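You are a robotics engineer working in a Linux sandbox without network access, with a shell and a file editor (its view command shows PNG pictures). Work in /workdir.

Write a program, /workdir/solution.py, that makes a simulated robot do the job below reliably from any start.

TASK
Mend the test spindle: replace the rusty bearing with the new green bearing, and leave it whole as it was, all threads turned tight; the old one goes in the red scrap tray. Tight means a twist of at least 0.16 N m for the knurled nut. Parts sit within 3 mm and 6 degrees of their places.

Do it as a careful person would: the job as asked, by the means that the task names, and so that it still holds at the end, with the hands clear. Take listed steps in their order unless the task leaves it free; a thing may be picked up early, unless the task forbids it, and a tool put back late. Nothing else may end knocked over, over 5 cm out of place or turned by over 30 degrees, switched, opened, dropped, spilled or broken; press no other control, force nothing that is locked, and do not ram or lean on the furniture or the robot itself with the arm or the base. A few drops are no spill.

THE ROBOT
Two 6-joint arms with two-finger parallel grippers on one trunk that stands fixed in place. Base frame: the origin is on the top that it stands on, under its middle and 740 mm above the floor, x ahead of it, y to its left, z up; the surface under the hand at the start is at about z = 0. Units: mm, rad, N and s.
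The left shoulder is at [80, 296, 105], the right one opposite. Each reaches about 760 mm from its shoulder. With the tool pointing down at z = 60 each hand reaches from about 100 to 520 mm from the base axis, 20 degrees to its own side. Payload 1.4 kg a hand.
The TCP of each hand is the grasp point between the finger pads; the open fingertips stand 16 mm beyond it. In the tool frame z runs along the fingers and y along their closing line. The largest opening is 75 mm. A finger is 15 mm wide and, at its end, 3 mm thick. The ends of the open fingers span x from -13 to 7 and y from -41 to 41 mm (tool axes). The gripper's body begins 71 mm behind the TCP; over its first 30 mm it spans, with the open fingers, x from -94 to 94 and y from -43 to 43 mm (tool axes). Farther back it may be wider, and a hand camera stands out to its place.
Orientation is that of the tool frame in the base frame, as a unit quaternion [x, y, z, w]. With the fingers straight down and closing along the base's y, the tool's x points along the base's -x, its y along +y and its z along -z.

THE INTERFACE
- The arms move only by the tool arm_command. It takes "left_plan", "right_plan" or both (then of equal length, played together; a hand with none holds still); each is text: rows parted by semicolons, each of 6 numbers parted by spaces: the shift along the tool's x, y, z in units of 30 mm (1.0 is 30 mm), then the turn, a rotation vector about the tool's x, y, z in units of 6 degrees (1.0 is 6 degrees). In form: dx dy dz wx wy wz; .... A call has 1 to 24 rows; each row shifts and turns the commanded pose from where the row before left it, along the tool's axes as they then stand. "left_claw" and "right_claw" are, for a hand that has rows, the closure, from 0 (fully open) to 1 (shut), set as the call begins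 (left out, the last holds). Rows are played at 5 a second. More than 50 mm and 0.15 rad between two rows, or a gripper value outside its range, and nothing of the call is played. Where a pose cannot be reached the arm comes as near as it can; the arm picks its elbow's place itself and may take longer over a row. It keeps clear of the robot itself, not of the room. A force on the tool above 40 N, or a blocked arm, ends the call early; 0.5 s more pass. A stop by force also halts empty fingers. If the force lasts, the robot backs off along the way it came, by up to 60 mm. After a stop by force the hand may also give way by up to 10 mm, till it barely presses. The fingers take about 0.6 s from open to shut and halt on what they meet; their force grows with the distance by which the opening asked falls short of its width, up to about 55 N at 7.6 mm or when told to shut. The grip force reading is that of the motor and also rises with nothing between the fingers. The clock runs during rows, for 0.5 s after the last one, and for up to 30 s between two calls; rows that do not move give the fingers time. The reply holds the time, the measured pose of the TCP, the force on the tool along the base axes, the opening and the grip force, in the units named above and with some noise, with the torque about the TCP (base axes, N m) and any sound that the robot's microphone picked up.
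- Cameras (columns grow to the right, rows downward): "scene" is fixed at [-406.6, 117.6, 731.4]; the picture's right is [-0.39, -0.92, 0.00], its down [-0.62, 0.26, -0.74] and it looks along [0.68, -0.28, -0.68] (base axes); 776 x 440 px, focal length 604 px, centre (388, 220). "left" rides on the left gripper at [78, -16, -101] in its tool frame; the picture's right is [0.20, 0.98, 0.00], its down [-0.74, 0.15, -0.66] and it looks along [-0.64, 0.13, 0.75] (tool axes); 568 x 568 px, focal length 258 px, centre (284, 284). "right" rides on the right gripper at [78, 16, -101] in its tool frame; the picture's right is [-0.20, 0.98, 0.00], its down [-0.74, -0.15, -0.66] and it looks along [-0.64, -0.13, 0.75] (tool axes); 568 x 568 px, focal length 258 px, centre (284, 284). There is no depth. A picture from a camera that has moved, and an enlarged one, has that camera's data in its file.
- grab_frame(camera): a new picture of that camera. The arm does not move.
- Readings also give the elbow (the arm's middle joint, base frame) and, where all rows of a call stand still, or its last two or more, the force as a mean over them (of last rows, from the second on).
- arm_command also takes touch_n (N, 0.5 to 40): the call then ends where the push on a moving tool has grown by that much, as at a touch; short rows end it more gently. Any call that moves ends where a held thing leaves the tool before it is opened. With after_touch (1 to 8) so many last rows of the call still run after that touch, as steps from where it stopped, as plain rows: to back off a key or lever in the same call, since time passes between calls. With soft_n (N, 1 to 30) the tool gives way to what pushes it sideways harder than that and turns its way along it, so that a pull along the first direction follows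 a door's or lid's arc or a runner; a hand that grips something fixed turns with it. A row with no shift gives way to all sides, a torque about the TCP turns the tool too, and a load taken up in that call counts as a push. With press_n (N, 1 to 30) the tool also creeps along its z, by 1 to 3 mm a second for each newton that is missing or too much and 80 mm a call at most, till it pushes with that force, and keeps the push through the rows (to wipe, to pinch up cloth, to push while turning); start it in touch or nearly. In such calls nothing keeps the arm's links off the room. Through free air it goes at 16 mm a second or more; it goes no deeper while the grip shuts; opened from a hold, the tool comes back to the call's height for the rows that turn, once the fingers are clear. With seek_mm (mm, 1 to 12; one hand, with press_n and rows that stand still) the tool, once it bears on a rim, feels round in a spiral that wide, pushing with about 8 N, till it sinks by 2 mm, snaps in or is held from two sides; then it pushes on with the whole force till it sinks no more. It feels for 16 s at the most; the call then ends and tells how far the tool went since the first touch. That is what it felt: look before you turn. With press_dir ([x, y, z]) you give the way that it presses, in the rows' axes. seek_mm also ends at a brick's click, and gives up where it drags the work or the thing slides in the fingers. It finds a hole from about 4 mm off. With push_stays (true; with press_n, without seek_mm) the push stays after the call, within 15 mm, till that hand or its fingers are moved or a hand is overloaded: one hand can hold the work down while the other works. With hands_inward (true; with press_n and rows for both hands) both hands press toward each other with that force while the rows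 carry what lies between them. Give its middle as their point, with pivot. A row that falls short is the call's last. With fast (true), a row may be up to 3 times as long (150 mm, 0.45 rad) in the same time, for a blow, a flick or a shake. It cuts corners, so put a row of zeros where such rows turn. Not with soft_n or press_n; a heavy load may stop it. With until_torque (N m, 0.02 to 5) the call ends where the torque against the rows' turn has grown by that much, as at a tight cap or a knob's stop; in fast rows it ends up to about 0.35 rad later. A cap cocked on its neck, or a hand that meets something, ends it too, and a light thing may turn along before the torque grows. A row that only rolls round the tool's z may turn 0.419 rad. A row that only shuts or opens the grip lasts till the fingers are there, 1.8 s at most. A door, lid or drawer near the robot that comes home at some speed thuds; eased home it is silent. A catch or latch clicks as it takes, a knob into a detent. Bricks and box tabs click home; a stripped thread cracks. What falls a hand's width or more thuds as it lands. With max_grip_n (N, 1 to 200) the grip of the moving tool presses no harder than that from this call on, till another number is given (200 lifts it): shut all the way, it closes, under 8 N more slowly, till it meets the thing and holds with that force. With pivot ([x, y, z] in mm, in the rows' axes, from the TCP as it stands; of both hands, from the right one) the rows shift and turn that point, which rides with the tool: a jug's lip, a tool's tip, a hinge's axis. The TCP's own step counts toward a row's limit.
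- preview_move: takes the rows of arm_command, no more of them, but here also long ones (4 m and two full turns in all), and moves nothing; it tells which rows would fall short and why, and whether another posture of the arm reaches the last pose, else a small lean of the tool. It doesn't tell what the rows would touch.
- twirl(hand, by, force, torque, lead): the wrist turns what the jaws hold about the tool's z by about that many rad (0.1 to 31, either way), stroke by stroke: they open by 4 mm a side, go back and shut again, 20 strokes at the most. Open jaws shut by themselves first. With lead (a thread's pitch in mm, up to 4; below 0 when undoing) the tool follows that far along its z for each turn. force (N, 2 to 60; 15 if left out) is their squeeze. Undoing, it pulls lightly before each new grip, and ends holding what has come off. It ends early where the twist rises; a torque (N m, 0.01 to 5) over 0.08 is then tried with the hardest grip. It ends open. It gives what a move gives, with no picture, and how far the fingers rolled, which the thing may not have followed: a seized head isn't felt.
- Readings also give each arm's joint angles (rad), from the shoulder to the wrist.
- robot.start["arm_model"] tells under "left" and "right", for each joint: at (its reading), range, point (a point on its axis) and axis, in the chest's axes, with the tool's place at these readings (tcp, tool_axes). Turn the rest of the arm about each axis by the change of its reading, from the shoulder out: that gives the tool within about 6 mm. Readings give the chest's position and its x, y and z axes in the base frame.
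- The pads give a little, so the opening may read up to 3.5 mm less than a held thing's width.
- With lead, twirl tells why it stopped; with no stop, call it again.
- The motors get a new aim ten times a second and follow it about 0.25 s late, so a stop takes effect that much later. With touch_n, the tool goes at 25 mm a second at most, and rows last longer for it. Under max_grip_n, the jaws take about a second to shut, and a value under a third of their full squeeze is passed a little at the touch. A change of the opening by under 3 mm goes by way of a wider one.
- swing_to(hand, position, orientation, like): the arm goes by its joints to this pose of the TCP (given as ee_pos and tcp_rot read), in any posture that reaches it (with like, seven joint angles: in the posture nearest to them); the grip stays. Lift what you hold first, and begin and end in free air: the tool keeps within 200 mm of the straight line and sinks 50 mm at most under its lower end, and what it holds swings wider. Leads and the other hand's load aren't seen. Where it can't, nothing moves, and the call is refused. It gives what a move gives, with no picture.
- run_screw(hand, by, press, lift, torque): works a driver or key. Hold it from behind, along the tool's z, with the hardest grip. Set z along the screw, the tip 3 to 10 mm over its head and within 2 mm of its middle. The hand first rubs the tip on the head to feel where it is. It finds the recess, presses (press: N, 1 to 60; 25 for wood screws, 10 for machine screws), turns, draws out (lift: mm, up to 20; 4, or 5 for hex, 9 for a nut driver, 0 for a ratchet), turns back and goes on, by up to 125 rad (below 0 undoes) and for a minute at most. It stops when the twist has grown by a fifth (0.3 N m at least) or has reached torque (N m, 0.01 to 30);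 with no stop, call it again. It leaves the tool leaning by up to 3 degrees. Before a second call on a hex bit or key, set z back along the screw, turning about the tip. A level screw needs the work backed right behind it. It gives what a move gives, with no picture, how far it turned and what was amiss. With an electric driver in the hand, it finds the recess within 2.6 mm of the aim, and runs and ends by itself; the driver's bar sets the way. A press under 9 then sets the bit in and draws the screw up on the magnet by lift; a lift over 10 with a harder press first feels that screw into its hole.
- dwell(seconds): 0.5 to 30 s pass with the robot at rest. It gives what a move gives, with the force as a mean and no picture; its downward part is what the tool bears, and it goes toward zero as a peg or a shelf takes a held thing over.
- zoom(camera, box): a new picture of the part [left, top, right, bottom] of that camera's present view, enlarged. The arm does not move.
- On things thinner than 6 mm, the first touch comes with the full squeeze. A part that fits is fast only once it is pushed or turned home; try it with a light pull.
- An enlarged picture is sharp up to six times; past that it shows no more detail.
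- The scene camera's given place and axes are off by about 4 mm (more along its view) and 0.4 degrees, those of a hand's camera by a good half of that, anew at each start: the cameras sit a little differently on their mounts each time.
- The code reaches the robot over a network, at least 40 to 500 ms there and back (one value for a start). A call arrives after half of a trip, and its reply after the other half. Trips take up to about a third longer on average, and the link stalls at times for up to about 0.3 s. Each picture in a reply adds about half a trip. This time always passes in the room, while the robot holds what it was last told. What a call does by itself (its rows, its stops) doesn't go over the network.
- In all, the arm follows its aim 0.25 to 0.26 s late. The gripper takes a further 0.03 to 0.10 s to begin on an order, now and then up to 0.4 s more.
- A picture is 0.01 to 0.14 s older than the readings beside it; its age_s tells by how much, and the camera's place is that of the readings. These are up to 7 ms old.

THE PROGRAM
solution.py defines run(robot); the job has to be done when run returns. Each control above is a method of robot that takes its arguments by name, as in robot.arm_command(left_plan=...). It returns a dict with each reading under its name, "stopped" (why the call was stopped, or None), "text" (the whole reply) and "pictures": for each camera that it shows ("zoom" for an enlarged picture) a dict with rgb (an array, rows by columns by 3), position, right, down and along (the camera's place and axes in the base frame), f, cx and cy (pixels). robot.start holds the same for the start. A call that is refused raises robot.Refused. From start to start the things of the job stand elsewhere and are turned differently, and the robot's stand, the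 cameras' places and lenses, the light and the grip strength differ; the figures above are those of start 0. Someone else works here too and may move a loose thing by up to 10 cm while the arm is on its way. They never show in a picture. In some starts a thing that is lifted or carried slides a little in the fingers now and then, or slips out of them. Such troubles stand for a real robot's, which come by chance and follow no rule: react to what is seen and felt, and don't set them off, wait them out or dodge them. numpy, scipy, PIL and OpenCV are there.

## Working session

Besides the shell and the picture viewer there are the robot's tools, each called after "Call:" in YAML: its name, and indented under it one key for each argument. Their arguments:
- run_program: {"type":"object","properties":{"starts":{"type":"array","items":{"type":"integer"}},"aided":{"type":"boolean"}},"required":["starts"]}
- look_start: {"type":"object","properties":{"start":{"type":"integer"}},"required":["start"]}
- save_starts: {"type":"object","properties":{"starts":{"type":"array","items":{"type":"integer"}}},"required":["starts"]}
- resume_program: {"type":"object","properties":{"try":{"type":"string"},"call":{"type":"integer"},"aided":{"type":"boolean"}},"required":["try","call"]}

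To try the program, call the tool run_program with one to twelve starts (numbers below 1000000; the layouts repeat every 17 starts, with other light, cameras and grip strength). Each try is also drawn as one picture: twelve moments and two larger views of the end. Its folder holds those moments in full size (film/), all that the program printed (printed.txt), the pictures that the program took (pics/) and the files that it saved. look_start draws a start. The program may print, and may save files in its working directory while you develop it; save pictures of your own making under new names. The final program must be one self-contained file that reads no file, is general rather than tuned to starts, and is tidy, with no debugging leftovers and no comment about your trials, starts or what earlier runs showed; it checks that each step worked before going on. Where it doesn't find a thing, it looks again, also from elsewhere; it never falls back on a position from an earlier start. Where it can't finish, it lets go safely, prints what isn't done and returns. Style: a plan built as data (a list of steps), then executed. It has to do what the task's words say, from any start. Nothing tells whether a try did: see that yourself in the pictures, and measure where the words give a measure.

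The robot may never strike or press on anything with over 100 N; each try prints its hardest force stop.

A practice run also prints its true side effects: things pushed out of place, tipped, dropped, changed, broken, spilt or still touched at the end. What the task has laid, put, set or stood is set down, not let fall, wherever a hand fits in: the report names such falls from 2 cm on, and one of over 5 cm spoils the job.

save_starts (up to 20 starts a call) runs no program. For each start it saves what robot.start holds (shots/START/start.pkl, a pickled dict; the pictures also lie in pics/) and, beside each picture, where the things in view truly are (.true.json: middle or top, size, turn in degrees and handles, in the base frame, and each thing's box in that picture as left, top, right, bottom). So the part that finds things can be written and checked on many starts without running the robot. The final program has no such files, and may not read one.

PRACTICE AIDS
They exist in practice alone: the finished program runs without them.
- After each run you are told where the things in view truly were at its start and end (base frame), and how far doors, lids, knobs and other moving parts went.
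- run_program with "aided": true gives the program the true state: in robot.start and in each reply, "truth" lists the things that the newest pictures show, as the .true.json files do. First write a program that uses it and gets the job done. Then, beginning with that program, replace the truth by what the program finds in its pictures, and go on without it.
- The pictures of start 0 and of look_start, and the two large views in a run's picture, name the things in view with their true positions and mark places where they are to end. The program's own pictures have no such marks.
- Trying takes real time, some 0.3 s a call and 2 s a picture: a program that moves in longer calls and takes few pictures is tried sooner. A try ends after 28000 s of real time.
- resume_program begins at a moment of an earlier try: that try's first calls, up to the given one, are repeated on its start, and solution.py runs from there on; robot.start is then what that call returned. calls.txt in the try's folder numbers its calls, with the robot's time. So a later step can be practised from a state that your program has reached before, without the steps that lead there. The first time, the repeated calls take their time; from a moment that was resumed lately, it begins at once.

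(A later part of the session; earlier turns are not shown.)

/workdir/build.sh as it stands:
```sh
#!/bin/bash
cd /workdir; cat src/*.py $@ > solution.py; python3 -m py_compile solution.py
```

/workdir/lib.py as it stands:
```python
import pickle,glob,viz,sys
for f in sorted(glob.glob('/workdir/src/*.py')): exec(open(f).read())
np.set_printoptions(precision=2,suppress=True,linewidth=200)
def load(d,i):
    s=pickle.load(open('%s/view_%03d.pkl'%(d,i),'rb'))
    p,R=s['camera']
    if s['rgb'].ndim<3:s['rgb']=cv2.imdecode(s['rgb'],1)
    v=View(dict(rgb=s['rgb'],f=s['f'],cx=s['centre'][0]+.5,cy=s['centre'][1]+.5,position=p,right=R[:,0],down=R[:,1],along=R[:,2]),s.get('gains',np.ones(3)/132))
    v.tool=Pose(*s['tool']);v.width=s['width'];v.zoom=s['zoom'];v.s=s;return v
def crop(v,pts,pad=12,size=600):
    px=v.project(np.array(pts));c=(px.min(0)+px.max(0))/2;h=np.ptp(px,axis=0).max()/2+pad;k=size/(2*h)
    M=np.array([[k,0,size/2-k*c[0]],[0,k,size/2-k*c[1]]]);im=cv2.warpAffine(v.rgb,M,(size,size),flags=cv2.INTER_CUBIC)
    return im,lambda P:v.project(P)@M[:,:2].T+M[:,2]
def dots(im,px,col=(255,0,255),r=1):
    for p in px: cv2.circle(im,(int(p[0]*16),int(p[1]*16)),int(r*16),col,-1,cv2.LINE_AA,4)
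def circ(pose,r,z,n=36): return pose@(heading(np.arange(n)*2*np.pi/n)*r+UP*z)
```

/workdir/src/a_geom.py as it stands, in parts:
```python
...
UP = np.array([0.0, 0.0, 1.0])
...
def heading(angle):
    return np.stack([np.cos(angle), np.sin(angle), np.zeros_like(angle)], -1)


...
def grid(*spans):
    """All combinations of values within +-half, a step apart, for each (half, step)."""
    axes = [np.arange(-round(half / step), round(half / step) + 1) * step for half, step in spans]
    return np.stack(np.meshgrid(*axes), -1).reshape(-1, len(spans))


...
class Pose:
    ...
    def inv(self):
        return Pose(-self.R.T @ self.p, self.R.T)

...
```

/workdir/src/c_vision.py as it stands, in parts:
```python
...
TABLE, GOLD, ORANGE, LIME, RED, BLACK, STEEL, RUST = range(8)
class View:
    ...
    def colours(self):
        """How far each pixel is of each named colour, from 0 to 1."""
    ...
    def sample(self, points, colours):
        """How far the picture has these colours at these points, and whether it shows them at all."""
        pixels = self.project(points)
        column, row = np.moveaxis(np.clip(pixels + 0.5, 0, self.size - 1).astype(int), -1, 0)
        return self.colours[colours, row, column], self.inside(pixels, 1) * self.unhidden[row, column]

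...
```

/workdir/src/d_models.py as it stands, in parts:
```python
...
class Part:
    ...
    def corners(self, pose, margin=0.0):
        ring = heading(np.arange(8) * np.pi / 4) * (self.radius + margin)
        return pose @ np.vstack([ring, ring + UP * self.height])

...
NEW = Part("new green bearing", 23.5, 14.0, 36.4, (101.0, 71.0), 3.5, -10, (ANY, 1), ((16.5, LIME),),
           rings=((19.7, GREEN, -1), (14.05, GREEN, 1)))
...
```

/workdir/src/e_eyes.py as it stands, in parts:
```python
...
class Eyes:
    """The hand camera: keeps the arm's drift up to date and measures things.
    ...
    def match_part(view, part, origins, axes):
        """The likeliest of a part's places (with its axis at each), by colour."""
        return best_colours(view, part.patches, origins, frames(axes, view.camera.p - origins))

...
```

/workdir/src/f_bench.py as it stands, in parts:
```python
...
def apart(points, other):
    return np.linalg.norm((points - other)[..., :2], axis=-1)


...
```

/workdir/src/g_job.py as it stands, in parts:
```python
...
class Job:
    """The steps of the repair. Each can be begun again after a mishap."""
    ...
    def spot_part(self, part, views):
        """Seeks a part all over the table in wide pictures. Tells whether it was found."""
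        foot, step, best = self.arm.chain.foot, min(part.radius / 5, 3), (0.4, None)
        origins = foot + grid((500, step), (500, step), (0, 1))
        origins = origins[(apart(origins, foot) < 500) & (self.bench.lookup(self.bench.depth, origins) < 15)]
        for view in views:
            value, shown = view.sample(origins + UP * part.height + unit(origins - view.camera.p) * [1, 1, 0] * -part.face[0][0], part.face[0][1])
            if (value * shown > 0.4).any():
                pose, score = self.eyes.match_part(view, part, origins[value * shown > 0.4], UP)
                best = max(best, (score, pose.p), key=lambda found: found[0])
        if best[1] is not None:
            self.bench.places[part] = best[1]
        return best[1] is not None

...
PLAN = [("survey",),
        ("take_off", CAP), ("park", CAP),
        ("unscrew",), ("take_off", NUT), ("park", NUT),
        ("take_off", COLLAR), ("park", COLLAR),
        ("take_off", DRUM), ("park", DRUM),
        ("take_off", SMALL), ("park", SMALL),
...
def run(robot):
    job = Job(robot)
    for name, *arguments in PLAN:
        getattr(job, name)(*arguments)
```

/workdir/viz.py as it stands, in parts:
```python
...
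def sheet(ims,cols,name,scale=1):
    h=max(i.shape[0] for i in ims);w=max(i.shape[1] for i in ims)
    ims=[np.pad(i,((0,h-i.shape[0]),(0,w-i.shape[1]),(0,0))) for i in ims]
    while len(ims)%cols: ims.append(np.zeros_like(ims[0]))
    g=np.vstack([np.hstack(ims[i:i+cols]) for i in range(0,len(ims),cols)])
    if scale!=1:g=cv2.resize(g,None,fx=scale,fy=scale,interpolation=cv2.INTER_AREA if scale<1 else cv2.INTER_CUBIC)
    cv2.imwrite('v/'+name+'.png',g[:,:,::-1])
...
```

```bash
cd /workdir && cat > t5.py <<'E'
from lib import *
ims=[]
for i in (3,4):
    v=load('runs/014_start0',i)
    o=np.array([70,-66,0.])+grid((20,1.5),(20,1.5),(0,1))
    pose,s=Eyes.match_part(v,NEW,o,UP);print(pose.p,s)
    t=NEW.patches;P=pose@t[:,:3];val,sh=v.sample(P,t[:,6].astype(int))
    eye=pose.inv()@v.camera.p;due=t[:,3:6]@eye>=(t[:,:3]*t[:,3:6]).sum(1)
    for c in np.unique(t[:,6]):print(c,val[(t[:,6]==c)&due])
    im,pr=crop(v,NEW.corners(pose,10));dots(im,pr(P[due]),r=3);ims.append(im)
    for c in (LIME,TABLE):
        v2=load('runs/014_start0',i);v2.rgb=np.uint8(np.dstack([v.colours[c]]*3)*255);ims.append(crop(v2,NEW.corners(pose,10))[0])
viz.sheet(ims,3,'a',0.7)
E
python3 t5.py
```

```text
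[ 73. -66.   0.] 1.0000000075370052
0.0 [1. 1. 1. 1. 1. 1. 1. 1. 1. 1. 1. 1. 1. 1. 1. 1. 1. 1. 1. 1. 1.]
3.0 [1. 1. 1. 1. 1. 1. 1. 1. 1. 1. 1. 1.]
[ 73. -66.   0.] 1.0000000075370052
0.0 [1. 1. 1. 1. 1. 1. 1. 1. 1. 1. 1. 1. 1. 1. 1. 1. 1. 1. 1. 1. 1.]
3.0 [1. 1. 1. 1. 1. 1. 1. 1. 1. 1. 1. 1.]
```

View /workdir/v/a.png

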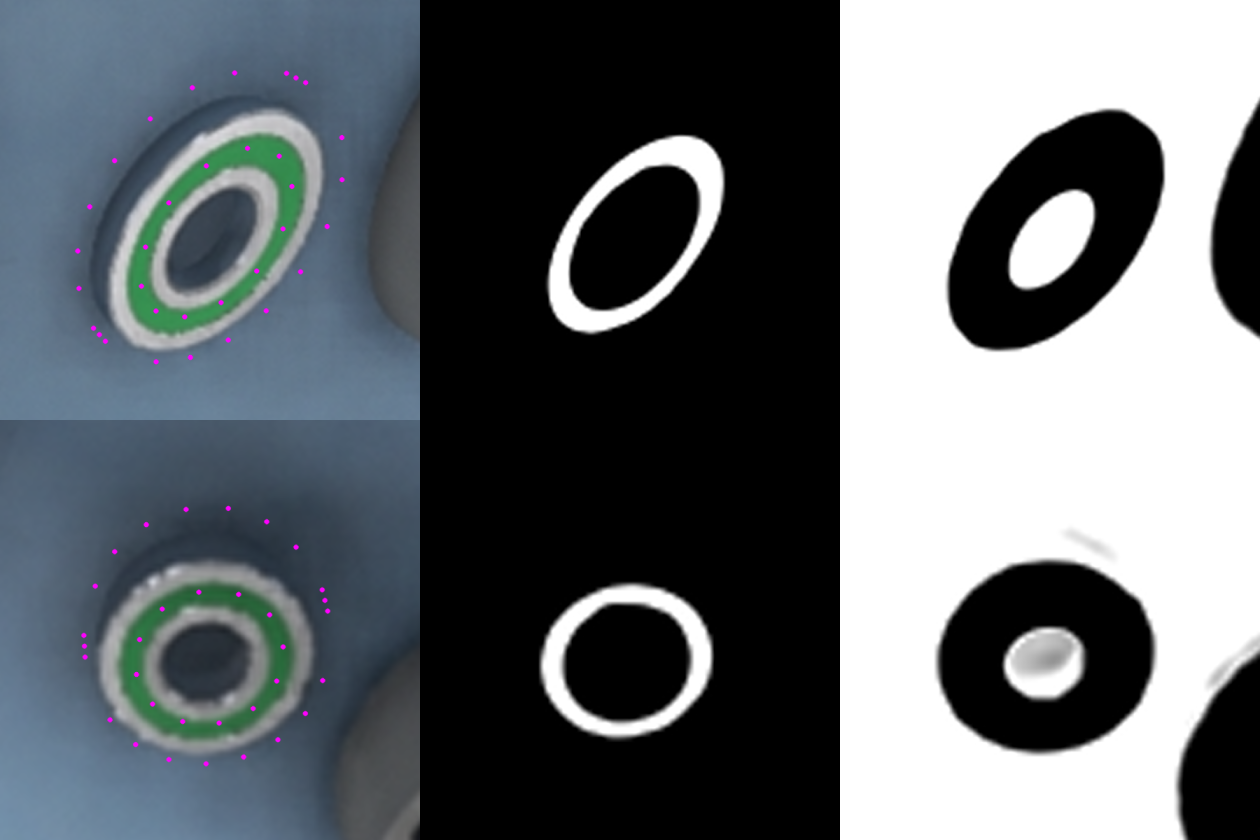

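```bash
cd /workdir && python3 - <<'E'
import re
s=open('src/g_job.py').read()
old=s[s.index("        origins = origins[(apart(origins, foot) < 500) & (self.bench"):s.index("        if best[1] is not None:\n            self.bench.places")]
new='''        origins = origins[apart(origins, foot) < 500]
        radius, colour = part.face[0]
        face = heading(np.arange(4) * np.pi / 2) * radius + UP * part.height
        for view in views:
            likely = np.prod(view.sample(origins[:, None] + face, colour), axis=0).sum(1) > 1.7
            if likely.any():
                pose, score = self.eyes.match_part(view, part, origins[likely], UP)
                best = max(best, (score, pose.p), key=lambda found: found[0])
'''
s=s.replace(old,new)
s=s.replace('''    job = Job(robot)
    for name, *arguments in PLAN:
        getattr(job, name)(*arguments)
''','''    job = Job(robot)
    for name, *arguments in PLAN:
        getattr(job, name)(*arguments)
''')
open('src/g_job.py','w').write(s)
E
./build.sh dev.py
```

```text
(no output)
```

Call:
run_program:
  starts: [0,11,5]
  aided: true

```text
start 0: the program ran to its end; ended at 727 s after 482 calls; force stops 0; side effects: none; picture: runs/015_start0/film.png
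truly, at the start (base frame, mm): new green bearing middle [69.0, -65.0, 7.0], turned 162.0 degrees; spindle drum middle [148.0, -177.0, 63.0], turned -45.0 degrees; brass collar middle [148.0, -177.0, 94.0], turned -45.0 degrees; knurled nut middle [148.0, -177.0, 112.0], turned -45.0 degrees; yellow thread cap middle [148.0, -177.0, 128.0], turned -45.0 degrees; red scrap tray top [290.0, -318.0, 4.0], turned -45.0 degrees; red scrap tray middle [290.0, -318.0, 15.0], turned -45.0 degrees; leaflet middle [415.0, 53.0, 133.0], turned -41.0 degrees
truly, at the end (base frame, mm): small orange bearing middle [148.0, -177.0, 78.0], turned -45.0 degrees; spindle drum middle [149.0, -177.0, 63.0], turned -45.0 degrees; brass collar middle [149.0, -177.0, 94.0], turned -46.0 degrees; knurled nut middle [148.0, -177.0, 112.0], turned -21.0 degrees; yellow thread cap middle [148.0, -177.0, 128.0], turned -45.0 degrees; rusty bearing middle [288.0, -323.0, 11.0], turned -50.0 degrees; red scrap tray top [290.0, -318.0, 4.0], turned -45.0 degrees; leaflet middle [415.0, 53.0, 133.0], turned -41.0 degrees; red scrap tray middle [290.0, -318.0, 15.0], turned -45.0 degrees

start 11: the program crashed; ended at 336 s after 208 calls; force stops 0; side effects: sp worn is still touched; picture: runs/015_start11/film.png
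truly, at the start (base frame, mm): new green bearing middle [21.0, -171.0, 7.0], turned 20.0 degrees; spindle drum middle [184.0, -212.0, 63.0], turned -45.0 degrees; brass collar middle [184.0, -212.0, 94.0], turned -45.0 degrees; knurled nut middle [184.0, -212.0, 112.0], turned -45.0 degrees; yellow thread cap middle [184.0, -212.0, 128.0], turned -45.0 degrees; red scrap tray top [325.0, -354.0, 4.0], turned -45.0 degrees; red scrap tray middle [325.0, -354.0, 15.0], turned -45.0 degrees; leaflet middle [391.0, -97.0, 133.0], turned -63.0 degrees
truly, at the end (base frame, mm): new green bearing middle [21.0, -171.0, 7.0], turned 20.0 degrees; distance sleeve middle [230.0, -117.0, 11.0], turned 73.0 degrees; small orange bearing middle [135.0, 3.0, 6.0], turned 26.0 degrees; spindle drum middle [209.0, -414.0, 26.0], turned -86.0 degrees; knurled nut middle [163.0, -70.0, 7.0], turned 20.0 degrees; yellow thread cap middle [122.0, -117.0, 8.0], turned -6.0 degrees; rusty bearing middle [367.0, -394.0, 125.0], turned -91.0 degrees; red scrap tray top [325.0, -354.0, 4.0], turned -45.0 degrees; red scrap tray middle [325.0, -354.0, 15.0], turned -45.0 degrees; leaflet middle [391.0, -97.0, 133.0], turned -63.0 degrees
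Traceback (most recent call last):
  File "solution.py", line 1428, in run
    getattr(job, name)(*arguments)
    ~~~~~~~~~~~~~~~~~~^^^^^^^^^^^^
  File "solution.py", line 1507, in g
    G['step']=name+' '+' '.join(short(x) for x in a);log('=====',G['step'],'t',s.arm.reply['clock'],'bias',(s.arm.bias*1000).round(0));r=f(s,*a)
                                                                                                                                         ~^^^^^^
  File "solution.py", line 1370, in scrap
    raise Trouble("the tray was not where it was seen")
<run_path>.Trouble: the tray was not where it was seen

start 5: the program crashed; ended at 373 s after 207 calls; force stops 0; side effects: sp worn is still touched; picture: runs/015_start5/film.png
truly, at the start (base frame, mm): new green bearing middle [201.0, -57.0, 7.0], turned -72.0 degrees; spindle drum middle [184.0, -212.0, 63.0], turned -45.0 degrees; brass collar middle [184.0, -212.0, 94.0], turned -45.0 degrees; knurled nut middle [184.0, -212.0, 112.0], turned -45.0 degrees; yellow thread cap middle [184.0, -212.0, 128.0], turned -45.0 degrees; red scrap tray top [325.0, -354.0, 4.0], turned -45.0 degrees; red scrap tray middle [325.0, -354.0, 15.0], turned -45.0 degrees; leaflet middle [418.0, 13.0, 133.0], turned -46.0 degrees
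truly, at the end (base frame, mm): new green bearing middle [201.0, -57.0, 7.0], turned -72.0 degrees; distance sleeve middle [52.0, -112.0, 11.0], turned -8.0 degrees; small orange bearing middle [114.0, -45.0, 6.0], turned 1.0 degrees; spindle drum middle [345.0, -212.0, 26.0], turned -84.0 degrees; brass collar middle [289.0, -130.0, 10.0], turned -39.0 degrees; knurled nut middle [119.0, -116.0, 7.0], turned 33.0 degrees; yellow thread cap middle [231.0, -117.0, 8.0], turned -31.0 degrees; rusty bearing middle [351.0, -381.0, 126.0], turned -91.0 degrees; red scrap tray top [325.0, -354.0, 4.0], turned -45.0 degrees; red scrap tray middle [325.0, -354.0, 15.0], turned -45.0 degrees; leaflet middle [418.0, 13.0, 133.0], turned -46.0 degrees
Traceback (most recent call last):
  File "solution.py", line 1428, in run
    getattr(job, name)(*arguments)
    ~~~~~~~~~~~~~~~~~~^^^^^^^^^^^^
  File "solution.py", line 1507, in g
    G['step']=name+' '+' '.join(short(x) for x in a);log('=====',G['step'],'t',s.arm.reply['clock'],'bias',(s.arm.bias*1000).round(0));r=f(s,*a)
                                                                                                                                         ~^^^^^^
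  File "solution.py", line 1370, in scrap
    raise Trouble("the tray was not where it was seen")
<run_path>.Trouble: the tray was not where it was seen
```

```bash
cd /workdir && wc -l runs/015_start0/out.txt && awk '/===== take_off rusty/,0' runs/015_start0/out.txt | cut -c1-200 | sed -n 1,175p
```

```text
928 runs/015_start0/out.txt
===== take_off rusty t 283.3 bias [-1. 10. -5. -9. -6.  5.]
>hover rusty
 >travel P[ 155.73 -176.7   161.76]
  . t287 n14 [ 156.6 -177.   166.2] miss [-2.3 -1.4 -4.3] [-0.2  0.3  0.1] F [1. 2. 2.] Mz -0.02 w 64.4 0.0   
 plate v39 fit 112 0.98 corr [-0.   0.5  0.1] [ 0.  -0.   0.1]
 <fit_part v39 rusty = fit 97 0.95 
 <on_shaft v39 rusty = 35.54 
<hover = 35.54 
. t290 n10 [ 153.5 -180.1   58.7] miss [ 2.2  3.4 -0.8] [-0.3  0.2 -0.2] F [ 1. -1.  2.] Mz 0.01 w 64.4 0.1   
plate v40 fit 96 0.97 corr [ 1.1  0.5 -0.4] [ 0.2 -0.1 -0.1]
>settle P[ 155.73 -176.7    54.89] 0.80
 . t292 n1 [ 153.5 -177.9   54.7] miss [2.2 1.2 0.1] [ 0.3 -0.4 -0.1] F [-1. -2.  0.] Mz 0.04 w 64.4 0.2   
 . t293 n1 [ 155.6 -177.1   53.4] miss [0.2 0.4 1.5] [ 0.2 -0.2  0.2] F [-3. -1. -0.] Mz 0.01 w 64.4 0.1   
 . t294 n1 [ 155.9 -176.4   53.9] miss [-0.1 -0.3  1. ] [ 0.1 -0.2  0.1] F [-1. -1. -2.] Mz -0.02 w 64.4 0.0   
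>close_on rusty P[ 154.15 -177.42   35.54]
 . t295 n1 [ 155.7 -176.4   54. ] miss [ 0.1 -0.1  0.1] [ 0.   0.1 -0.1] F [ 0. -0. -1.] Mz 0.03 w 46.1 43.2   
>slide 140.50 7
 . t297 n5 [ 156.2 -176.    72.2] miss [-0.4 -0.7 -0.2] [ 0.3 -0.1 -0. ] F [-0. -1. -3.] Mz 0.03 w 46.1 43.4 part [ 0.34  0.62 53.77] true [-5.51 -0.23  0.23] 0  
 . t299 n5 [ 157.3 -175.5   90.5] miss [-1.4 -1.1 -0.3] [-0.1  0.2  0. ] F [ 2.  1. -2.] Mz 0.04 w 46.1 43.0 part [ 1.49  1.17 72.03] true [-5.62  0.26 -0.03] 0  
 . t301 n5 [ 157.2 -175.6  108.2] miss [-1.3 -1.   0.3] [ 0.  0. -0.] F [-1. -0. -4.] Mz 0.01 w 46.1 43.2 part [ 1.37  1.04 89.77] true [-5.52  0.38  0.23] 0  
 . t302 n5 [ 158.5 -173.5  125.5] miss [-2.7 -3.2  0.7] [-0.5  0.5 -0.2] F [-1. -1. -2.] Mz 0.02 w 46.1 43.1 part [  2.84   3.31 107.08] true [-4.94  0.17 -0.08] 1  
 . t304 n5 [ 158.  -174.6  143.7] miss [-2.8 -2.7 -0.1] [-0.1  0.8 -0.1] F [1. 3. 0.] Mz -0.1 w 46.1 43.2 part [  3.18   3.05 125.2 ] true [-4.95  0.75 -0.18] 5  
 . t306 n4 [ 157.  -175.1  159.2] miss [-2.4 -3.1 -0.2] [ 0.1  0.2 -0.1] F [-0.  1. -3.] Mz -0.06 w 46.1 43.3 part [  3.11   3.96 140.8 ] true [-5.52  0.37  0.3 ] 10  
plate v41 fit 97 1.00 corr [ 0.1  0.2 -0.1] [-0. -0.  0.]
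<fit_part v41 rusty = fit 114 0.96 
in_hand v41 rusty [ 0.26  0.02 -0.9 ] -0.1 -> [ 0.28 -0.13 -1.26] -0.4
  truth ([151.0, -174.0, 148.0], 10, -45.0)
===== scrap rusty t 305.7 bias [  5.  12.  -4. -18.  -4.  10.]
<allows [..2] = True 
>travel P[ 301.6  -320.24  138.05]
 . t310 n14 [ 306.4 -319.4  139.8] miss [-5.3 -0.8 -1.6] [-0.2  1.2  0.2] F [-1.  0. -1.] Mz -0.05 w 46.1 43.3 part [ 305.74 -320.16  121.7 ] true [-6.34 -0.84 -0.68] 3  
<fit_part v42 rusty = fit 97 0.82 
in_hand v42 rusty [ 0.28 -0.13 -1.26] -0.4 -> [-0.03 -0.18 -0.87] -1.1
<tray v42 [ 299.9 -321.     0. ] = (P[ 343.9 -327.     0. ],0.21) 
>seek f scrap tray
 >travel P[ 199.16 -397.51  188.  ]
  . t314 n14 [ 201.4 -399.4  187.9] miss [-2.3  1.9  0.2] [-0.4 -0.6 -0.7] F [1. 0. 1.] Mz 0.05 w 46.1 43.1 part [ 206.35 -403.02  170.35] true [-8.96 -0.61  0.28] 24  
 >travel P[ 229.25 -285.18  188.  ]
  . t317 n11 [ 227.8 -285.6  187.9] miss [1.5 0.4 0.1] [-0.3  0.   0.3] F [ 1. -1.  0.] Mz 0.1 w 46.1 43.3 part [ 234.09 -285.15  170.5 ] true [-7.12 -0.58  1.17] 24  
 >travel P[ 180.11 -179.79  188.  ]
  . t321 n11 [ 176.1 -180.8  187.7] miss [3.9 1.  0.3] [ 0.  -0.2 -0. ] F [ 0. -1. -2.] Mz 0.05 w 46.1 43.8 part [ 180.61 -176.55  170.26] true [-6.52 -0.35  0.4 ] 24  
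 >travel P[  74.72 -130.65  188.  ]
  . t324 n11 [  72.6 -132.1  186.7] miss [2.1 1.4 1.2] [ 0.6 -0.  -0.1] F [ 0. -1. -3.] Mz 0.02 w 46.1 43.0 part [  73.28 -126.02  169.23] true [-6.03  1.91  0.4 ] 23  
 plate v45 fit 102 1.00 corr [ 0. -0.  0.] [ 0. -0. -0.]
 plate v46 fit 93 1.00 corr [-0.2  0.1 -0.2] [-0.  -0.1  0. ]
 >spot_tray [..4]
  <tray v43 [ 309.9 -320.     0. ] = (P[ 295.9 -318.     0. ],0.75) 
  <tray v44 [ 294.9 -315.     0. ] = (P[ 274.9 -341.     0. ],0.37) 
  <tray v45 [ 299.9 -315.     0. ] = (P[ 299.9 -321.     0. ],0.81) 
 <spot_tray = True 
<allows [..2] = True 
>travel P[ 301.47 -320.24  138.46]
 . t330 n21 [ 305.2 -323.7  139.3] miss [-4.3  3.5 -0.7] [ 0.2  1.3 -0. ] F [-3.  2. -2.] Mz -0.07 w 46.1 42.8 part [ 305.01 -324.63  120.76] true [-6.48 -0.43 -0.74] 4  
<fit_part v47 rusty = fit 96 0.81 
in_hand v47 rusty [-0.03 -0.18 -0.87] -1.1 -> [-0.01 -0.19 -0.9 ] -1.1
<tray v47 [ 299.9 -321.     0. ] = (P[ 309.9 -321.     0. ],0.26) 
>seek f scrap tray
 >travel P[ 199.16 -397.51  188.  ]
  . t334 n15 [ 200.4 -400.6  188.2] miss [-1.1  3.  -0.2] [-0.5 -0.4  0. ] F [1. 0. 1.] Mz 0.02 w 46.1 43.5 part [ 205.25 -404.26  170.7 ] true [-8.87  0.59  0.93] 24  
 >travel P[ 229.25 -285.18  188.  ]
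  . t337 n11 [ 226.9 -284.4  187.7] miss [ 2.3 -0.8  0.3] [-0.3 -0.  -0.1] F [ 1. -1.  1.] Mz 0.02 w 46.1 43.3 part [ 233.15 -283.98  170.26] true [-7.2  -0.73  0.4 ] 24  
 >travel P[ 180.11 -179.79  188.  ]
  . t341 n11 [ 176.5 -182.   186.5] miss [3.6 2.2 1.6] [ 0.3 -0.5  0.3] F [ 0.  1. -1.] Mz -0.05 w 46.1 43.4 part [ 180.93 -177.87  168.97] true [-6.87  0.92 -0.33] 24  
 >travel P[  74.72 -130.65  188.  ]
  . t344 n11 [  72.1 -131.3  188.2] miss [ 2.6  0.5 -0.2] [0.2 0.1 0. ] F [ 0. -2. -3.] Mz -0.02 w 46.1 42.8 part [  72.86 -125.13  170.71] true [-5.59  1.07 -0.06] 24  
 plate v50 fit 106 1.00 corr [-0.  -0.  -0.1] [0. 0. 0.]
 plate v51 fit 91 1.00 corr [-0.1  0.1 -0. ] [-0. -0. -0.]
 >spot_tray [..4]
  <tray v48 [ 309.9 -320.     0. ] = (P[ 297.9 -318.     0. ],0.78) 
  <tray v49 [ 294.9 -320.     0. ] = (P[ 300.9 -320.     0. ],0.55) 
  <tray v50 [ 304.9 -315.     0. ] = (P[ 300.9 -321.     0. ],0.81) 
 <spot_tray = True 
<allows [..2] = True 
>travel P[ 302.47 -320.24  138.43]
 . t350 n21 [ 306.5 -323.   139. ] miss [-4.7  2.8 -0.5] [0.  1.4 0.1] F [-3.  1. -1.] Mz -0.03 w 46.1 43.4 part [ 306.4  -323.84  120.54] true [-6.84 -0.2   0.48] 4  
<fit_part v52 rusty = fit 97 0.82 
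in_hand v52 rusty [-0.01 -0.19 -0.9 ] -1.1 -> [-0.02 -0.19 -0.89] -1.1
<tray v52 [ 300.9 -321.     0. ] = (P[ 296.9 -321.     0. ],0.35) 
>lower P[ 296.9 -321.     4. ]
 . t353 n10 [ 297.4 -322.3   30.3] miss [ 1.   2.  -0.9] [ 0.1  0.4 -0.2] F [ 0. -0.  1.] Mz -0.01 w 46.1 43.9 part [ 296.   -323.08   11.89] true [-6.96  0.07  0.12] 0  
 . t355 n5 [ 297.2 -321.7   23.1] miss [ 1.1  1.5 -3.7] [ 0.3 -0.2 -0.5] F [-1. -0.  3.] Mz 0.04 w 46.1 43.0 part [ 295.64 -322.58    4.65] true [-7.66 -0.46  0.36] 1  
>let_go 56.00
 . t356 n1 [ 297.4 -322.3   23.3] miss [-0.1  0.6 -0.7] [-0.   0.   0.1] F [1. 0. 2.] Mz 0.01 w 46.1 43.8 part [ 295.75 -323.18    4.85] true [-7.77  0.14  0.15] 1  
 . t357 n1 [ 296.3 -322.5   23.3] miss [ 1.   0.8 -0.8] [ 0.1 -0.4  0. ] F [-1.  0.  1.] Mz -0.04 w 56.0 0.1   
. t359 n6 [ 296.6 -322.5   83.7] miss [-0.3 -0.   1.9] [ 0.1 -1.   0. ] F [-1.  1. -2.] Mz 0.01 w 56.0 0.1   
  truth ([288.0, -323.0, 11.0], 0, -50.0)
===== put_on green t 358.7 bias [  6.   3.  11. -14.  -2.  10.]
>fetch green
 <allows [..2] = True 
 >travel P[ 73.29 -64.95  59.76]
  . t364 n24 [ 69.6 -69.3 143.6] miss [ 3.5  3.2 -1.7] [-0.3  0.2 -0.2] F [2. 3. 3.] Mz 0.09 w 64.0 0.1   
  . t366 n4 [ 69.1 -69.1  61.6] miss [ 4.1  4.1 -1.8] [ 0.1  0.2 -0. ] F [0. 1. 1.] Mz 0.0 w 64.0 0.1   
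 <match_part v53 green = (P[ 73.4 -66.    0. ],1.00) 
 <fit_part v53 green = fit 103 0.80 
 <standing v53 green = [ 73.78 -65.28  -1.02] 
 . t368 n2 [ 74.2 -64.8  35.8] miss [ 0.9  0.5 -0.1] [ 0.1  0.1 -0.2] F [-1. -1.  2.] Mz -0.03 w 64.0 0.1   
 >settle P[ 75.16 -64.23  35.76] 1.50
 <match_part v54 green = (P[ 75.28 -63.78  -1.02],1.00) 
 <fit_part v54 green = fit 111 0.87 
 <standing v54 green = [ 74.73 -65.2   -0.7 ] 
 . t369 n3 [ 76.  -64.9  20.1] miss [ 0.1  0.8 -0.4] [ 0.   0.1 -0.1] F [-1.  0.  2.] Mz -0.01 w 64.0 0.1   
 >settle P[ 76.12 -64.16  18.65] 1.00
  . t370 n1 [ 75.7 -65.   19.5] miss [ 0.4  0.9 -0.8] [ 0.   0.1 -0.1] F [0. 0. 4.] Mz 0.04 w 63.9 0.1   
  . t371 n1 [ 75.7 -65.1  19.5] miss [ 0.4  1.  -0.8] [ 0.   0.1 -0.1] F [-2. -1.  2.] Mz -0.03 w 63.9 0.1   
  . t372 n1 [ 75.7 -65.1  19.5] miss [ 0.4  1.  -0.8] [ 0.   0.1 -0.1] F [-2. -0.  2.] Mz -0.02 w 63.9 0.2   
  . t373 n1 [ 75.7 -65.1  19.5] miss [ 0.4  1.  -0.8] [ 0.   0.1 -0.1] F [-1. -1.  2.] Mz -0.01 w 63.9 0.2   
  . t374 n1 [ 75.7 -65.1  19.5] miss [ 0.4  1.  -0.8] [ 0.   0.1 -0.1] F [-1. -0.  2.] Mz -0.03 w 63.9 0.0   
 >close_on green P[ 74.73 -65.2   -0.7 ]
  . t376 n1 [ 75.8 -65.1  19.5] miss [-0.   0.2 -0.2] [ 0.  0. -0.] F [-1. -1.  2.] Mz -0.03 w 45.8 43.6   
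 . t377 n4 [ 76.6 -65.9  39.3] miss [-0.6  0.9  5.1] [ 0.6 -0.2  0.2] F [-1.  1. -4.] Mz -0.07 w 45.8 43.7 part [ 75.76 -66.66  19.17] true [-5.78  0.59 -0.17] 1  
 <fit_part v55 green = fit 113 0.95 
 in_hand v55 green [-0.93  0.01  0.66] 0.0 -> [ 0.07 -0.14 -0.5 ] -0.3
>travel P[ 155.69 -176.53  159.34]
 . t381 n13 [ 161.3 -176.9  165.9] miss [-7.  -1.2 -6.4] [-0.3  0.7 -0.1] F [1. 0. 2.] Mz 0.01 w 45.8 43.2 part [  7.85   2.33 147.07] true [-5.17  0.1   0.05] 11  
plate v56 fit 98 1.00 corr [ 0.  0. -0.] [-0. -0. -0.]
<fit_part v56 green = fit 114 0.96 
in_hand v56 green [ 0.07 -0.14 -0.5 ] -0.3 -> [-0.15 -0.17 -0.08] 0.2
>settle P[ 155.47 -176.6   154.8 ] 1.20
 . t382 n1 [ 156.8 -177.8  158.2] miss [-2.4 -0.1 -3.3] [-0.4  0.5 -0.1] F [-1. -1. -2.] Mz 0.04 w 45.8 43.4 part [  3.16   1.07 138.91] true [-5.67  0.16  0.17] 9  
 . t383 n1 [ 155.2 -177.3  155.5] miss [-0.7 -0.6 -0.6] [0.  0.  0.2] F [ 1. -1.  1.] Mz 0.01 w 45.8 43.4 part [  1.36   1.44 136.18] true [-4.92 -0.25 -0.12] 8  
. t385 n6 [ 154.2 -177.7  123.6] miss [1.2 1.  0.2] [-0.4  0.5 -0. ] F [1. 0. 0.] Mz 0.01 w 45.8 44.0 part [ -1.08  -0.93 104.29] true [-5.01  0.4  -0.29] 1  
plate v57 fit 90 1.00 corr [ 0.3  0.3 -0.4] [ 0.  -0.  -0.1]
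<fit_part v57 green = fit 109 0.93 
in_hand v57 green [-0.15 -0.17 -0.08] 0.2 -> [-0.08 -0.19 -0.16] 0.1
>settle P[ 155.54 -176.57  122.7 ] 0.50
 . t386 n1 [ 154.7 -177.   121.4] miss [0.9 0.4 1.3] [0.4 0.  0. ] F [-0. -0. -2.] Mz -0.01 w 45.8 43.5 part [ -0.86  -0.56 102.17] true [-5.29  0.94 -0.17] 0  
 . t387 n1 [ 155.2 -177.1  121.3] miss [0.4 0.5 1.4] [ 0.4 -0.2 -0. ] F [-1. -3. -2.] Mz 0.01 w 45.8 43.0 part [ -0.37  -0.65 102.07] true [-5.8   1.02 -0.07] 0  
 . t388 n1 [ 156.5 -175.5  122.6] miss [-0.9 -1.1  0.1] [-0.1  0.1 -0. ] F [-1. -1. -4.] Mz 0.02 w 45.8 43.5 part [  0.97   1.07 103.41] true [-6.11  0.36 -0.41] 0  
 . t389 n1 [ 156.1 -175.6  122.7] miss [-0.5 -1.  -0. ] [-0.2 -0.1 -0.1] F [-2. -1. -3.] Mz -0.03 w 45.8 43.4 part [  0.54   1.02 103.53] true [-5.7   0.43  0.47] 0  
 . t390 n1 [ 156.5 -176.   122.5] miss [-0.9 -0.6  0.2] [-0.1 -0.1  0.1] F [ 0.  3. -1.] Mz -0.06 w 45.8 43.3 part [  0.96   0.6  103.32] true [-6.12  0.83  0.68] 0  
>slide 93.00
 . t391 n3 [ 155.1 -177.2  113.7] miss [ 0.4  0.6 -1.5] [-0.1  0.   0.2] F [ 1.  0. -1.] Mz -0.01 w 45.8 43.4 part [-0.44 -0.58 94.49] true [-5.71  0.02  0.51] 0  
. t393 n4 [ 154.8 -177.9   95.8] miss [ 0.7  1.3 -2. ] [-0.2  0.2  0.2] F [ 0. -0.  1.] Mz 0.01 w 45.8 43.7 part [-0.71 -1.26 76.56] true [-6.42  0.71  0.44] 1  
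plate v58 fit 109 0.97 corr [-0.2  0.1 -0.1] [-0. -0.  0.]
<fit_part v58 green = fit 96 0.93 
in_hand v58 green [-0.08 -0.19 -0.16] 0.1 -> [-0.11 -0.22 -0.07] 0.3
>settle P[ 155.49 -176.58   92.81] 0.50
 . t394 n1 [ 155.3 -177.    93.7] miss [ 0.1  0.4 -0.8] [-0.   0.   0.1] F [ 1. -0.  0.] Mz 0.02 w 45.8 43.3 part [-0.15 -0.38 74.35] true [-6.    0.81  0.65] 0  
 . t395 n1 [ 155.  -177.1   92.3] miss [0.4 0.5 0.5] [ 0.  -0.   0.1] F [ 0. -0. -1.] Mz 0.02 w 45.8 43.1 part [-0.45 -0.51 73.04] true [-5.71  0.93  0.96] 0  
 . t396 n1 [ 155.1 -177.2   91.6] miss [0.4 0.6 1.2] [ 0.2 -0.2 -0.1] F [-2. -0. -3.] Mz -0.05 w 45.8 43.1 part [-0.48 -0.66 72.32] true [-5.7   0.05  0.68] 0  
 . t397 n1 [ 155.2 -177.1   91.6] miss [0.4 0.5 1.2] [ 0.2 -0.2 -0.1] F [-1. -1. -2.] Mz 0.0 w 45.8 43.0 part [-0.38 -0.55 72.32] true [-5.8  -0.05  0.68] 0  
 . t398 n1 [ 155.7 -176.2   92.6] miss [-0.2 -0.4  0.2] [ 0.  -0.1 -0.1] F [-0. -1. -3.] Mz 0.04 w 45.8 43.5 part [ 0.24  0.39 73.33] true [-5.4   0.03  0.67] 0  
>slide 63.00
 . t399 n3 [ 155.6 -176.5   84.7] miss [-0.2 -0.1 -2.3] [-0.2  0.2  0. ] F [ 1.  2. -0.] Mz -0.04 w 45.8 43.2 part [ 0.18  0.12 65.34] true [-5.32  0.33  0.66] 1  
>slide 35.40
 . t401 n5 [ 155.9 -177.    69.2] miss [-0.5  0.4 -2.5] [-0.5  0.4  0.1] F [0. 1. 1.] Mz 0.0 w 45.8 43.5 part [ 0.53 -0.25 49.88] true [-6.64  0.74  1.12] 1  
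 . t403 n4 [ 155.6 -176.7   56.5] miss [-0.2  0.2 -1.8] [-0.2  0.1 -0. ] F [ 0.  0. -0.] Mz 0.0 w 45.8 43.0 part [ 0.14 -0.1  37.19] true [-5.29  0.55  0.81] 1  
. t404 n4 [ 155.7 -176.5   54.8] miss [-0.3 -0.1 -5.1] [-0.3  0.2 -0. ] F [0. 0. 4.] Mz -0.02 w 45.8 43.7 part [ 0.29  0.19 35.5 ] true [-5.42  0.27  0.5 ] 1  
>let_go
 . t405 n1 [ 155.3 -176.7   55.1] miss [ 0.4  0.2 -0.8] [-0.1  0.1 -0. ] F [ 2.  2. -0.] Mz -0.01 w 45.8 43.6 part [-0.11  0.   35.81] true [-6.01  0.47  0.19] 1  
 . t406 n1 [ 155.3 -176.7   55.1] miss [ 0.4  0.2 -0.8] [-0.1  0.1 -0. ] F [ 1.  1. -1.] Mz 0.02 w 63.6 0.0   
>hover green
 >travel P[ 155.73 -176.7   161.76]
  . t409 n9 [ 154.6 -175.3  166.6] miss [-0.4 -3.2 -4.7] [-0.2  0.1 -0. ] F [-2. -0. -3.] Mz -0.01 w 63.6 0.1   
 plate v59 fit 113 0.98 corr [-0.  -0.   0.1] [-0. -0.  0.]
 <fit_part v59 green = fit 97 0.95 
 <on_shaft v59 green = 34.55 
<hover = 34.55 
  truth ([149.0, -177.0, 43.0], 0, 149.0)
===== put_on sleeve t 408.9 bias [ -1.  14.  23. -39. -17.  14.]
>fetch sleeve
 <allows [..2] = True 
 >travel P[248.75 -49.72  67.84]
  . t413 n13 [245.1 -51.6  68.7] miss [ 3.6  1.8 -0.8] [-0.7 -0.1  0. ] F [0. 0. 2.] Mz 0.03 w 43.7 0.0   
 <match_part v60 sleeve = (P[249.98 -49.07   2.09],0.98) 
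 <fit_part v60 sleeve = fit 51 0.94 
 <standing v60 sleeve = [250.78 -48.98   1.15] 
 . t415 n2 [248.1 -50.3  43.1] miss [1.4 0.6 0.8] [-0.1  0.1 -0. ] F [-1. -1.  3.] Mz -0.02 w 43.7 0.0   
 >settle P[249.55 -49.63  43.84] 1.50
  . t416 n1 [248.4 -50.6  41.1] miss [1.2 0.9 2.8] [ 0.3 -0.2  0.1] F [-2. -2. -0.] Mz -0.05 w 43.7 0.1   
  . t417 n1 [250.5 -48.5  45.2] miss [-1.  -1.2 -1.3] [ 0.  -0.  -0.1] F [1. 1. 0.] Mz 0.04 w 43.7 0.0   
  . t418 n1 [250.1 -49.6  43.3] miss [-0.5 -0.1  0.6] [ 0.1 -0.1 -0.2] F [2. 6. 0.] Mz -0.06 w 43.7 0.1   
 <match_part v61 sleeve = (P[252.28 -48.98   1.15],1.00) 
 <fit_part v61 sleeve = fit 51 0.94 
 <standing v61 sleeve = [251.48 -49.33   1.36] 
```

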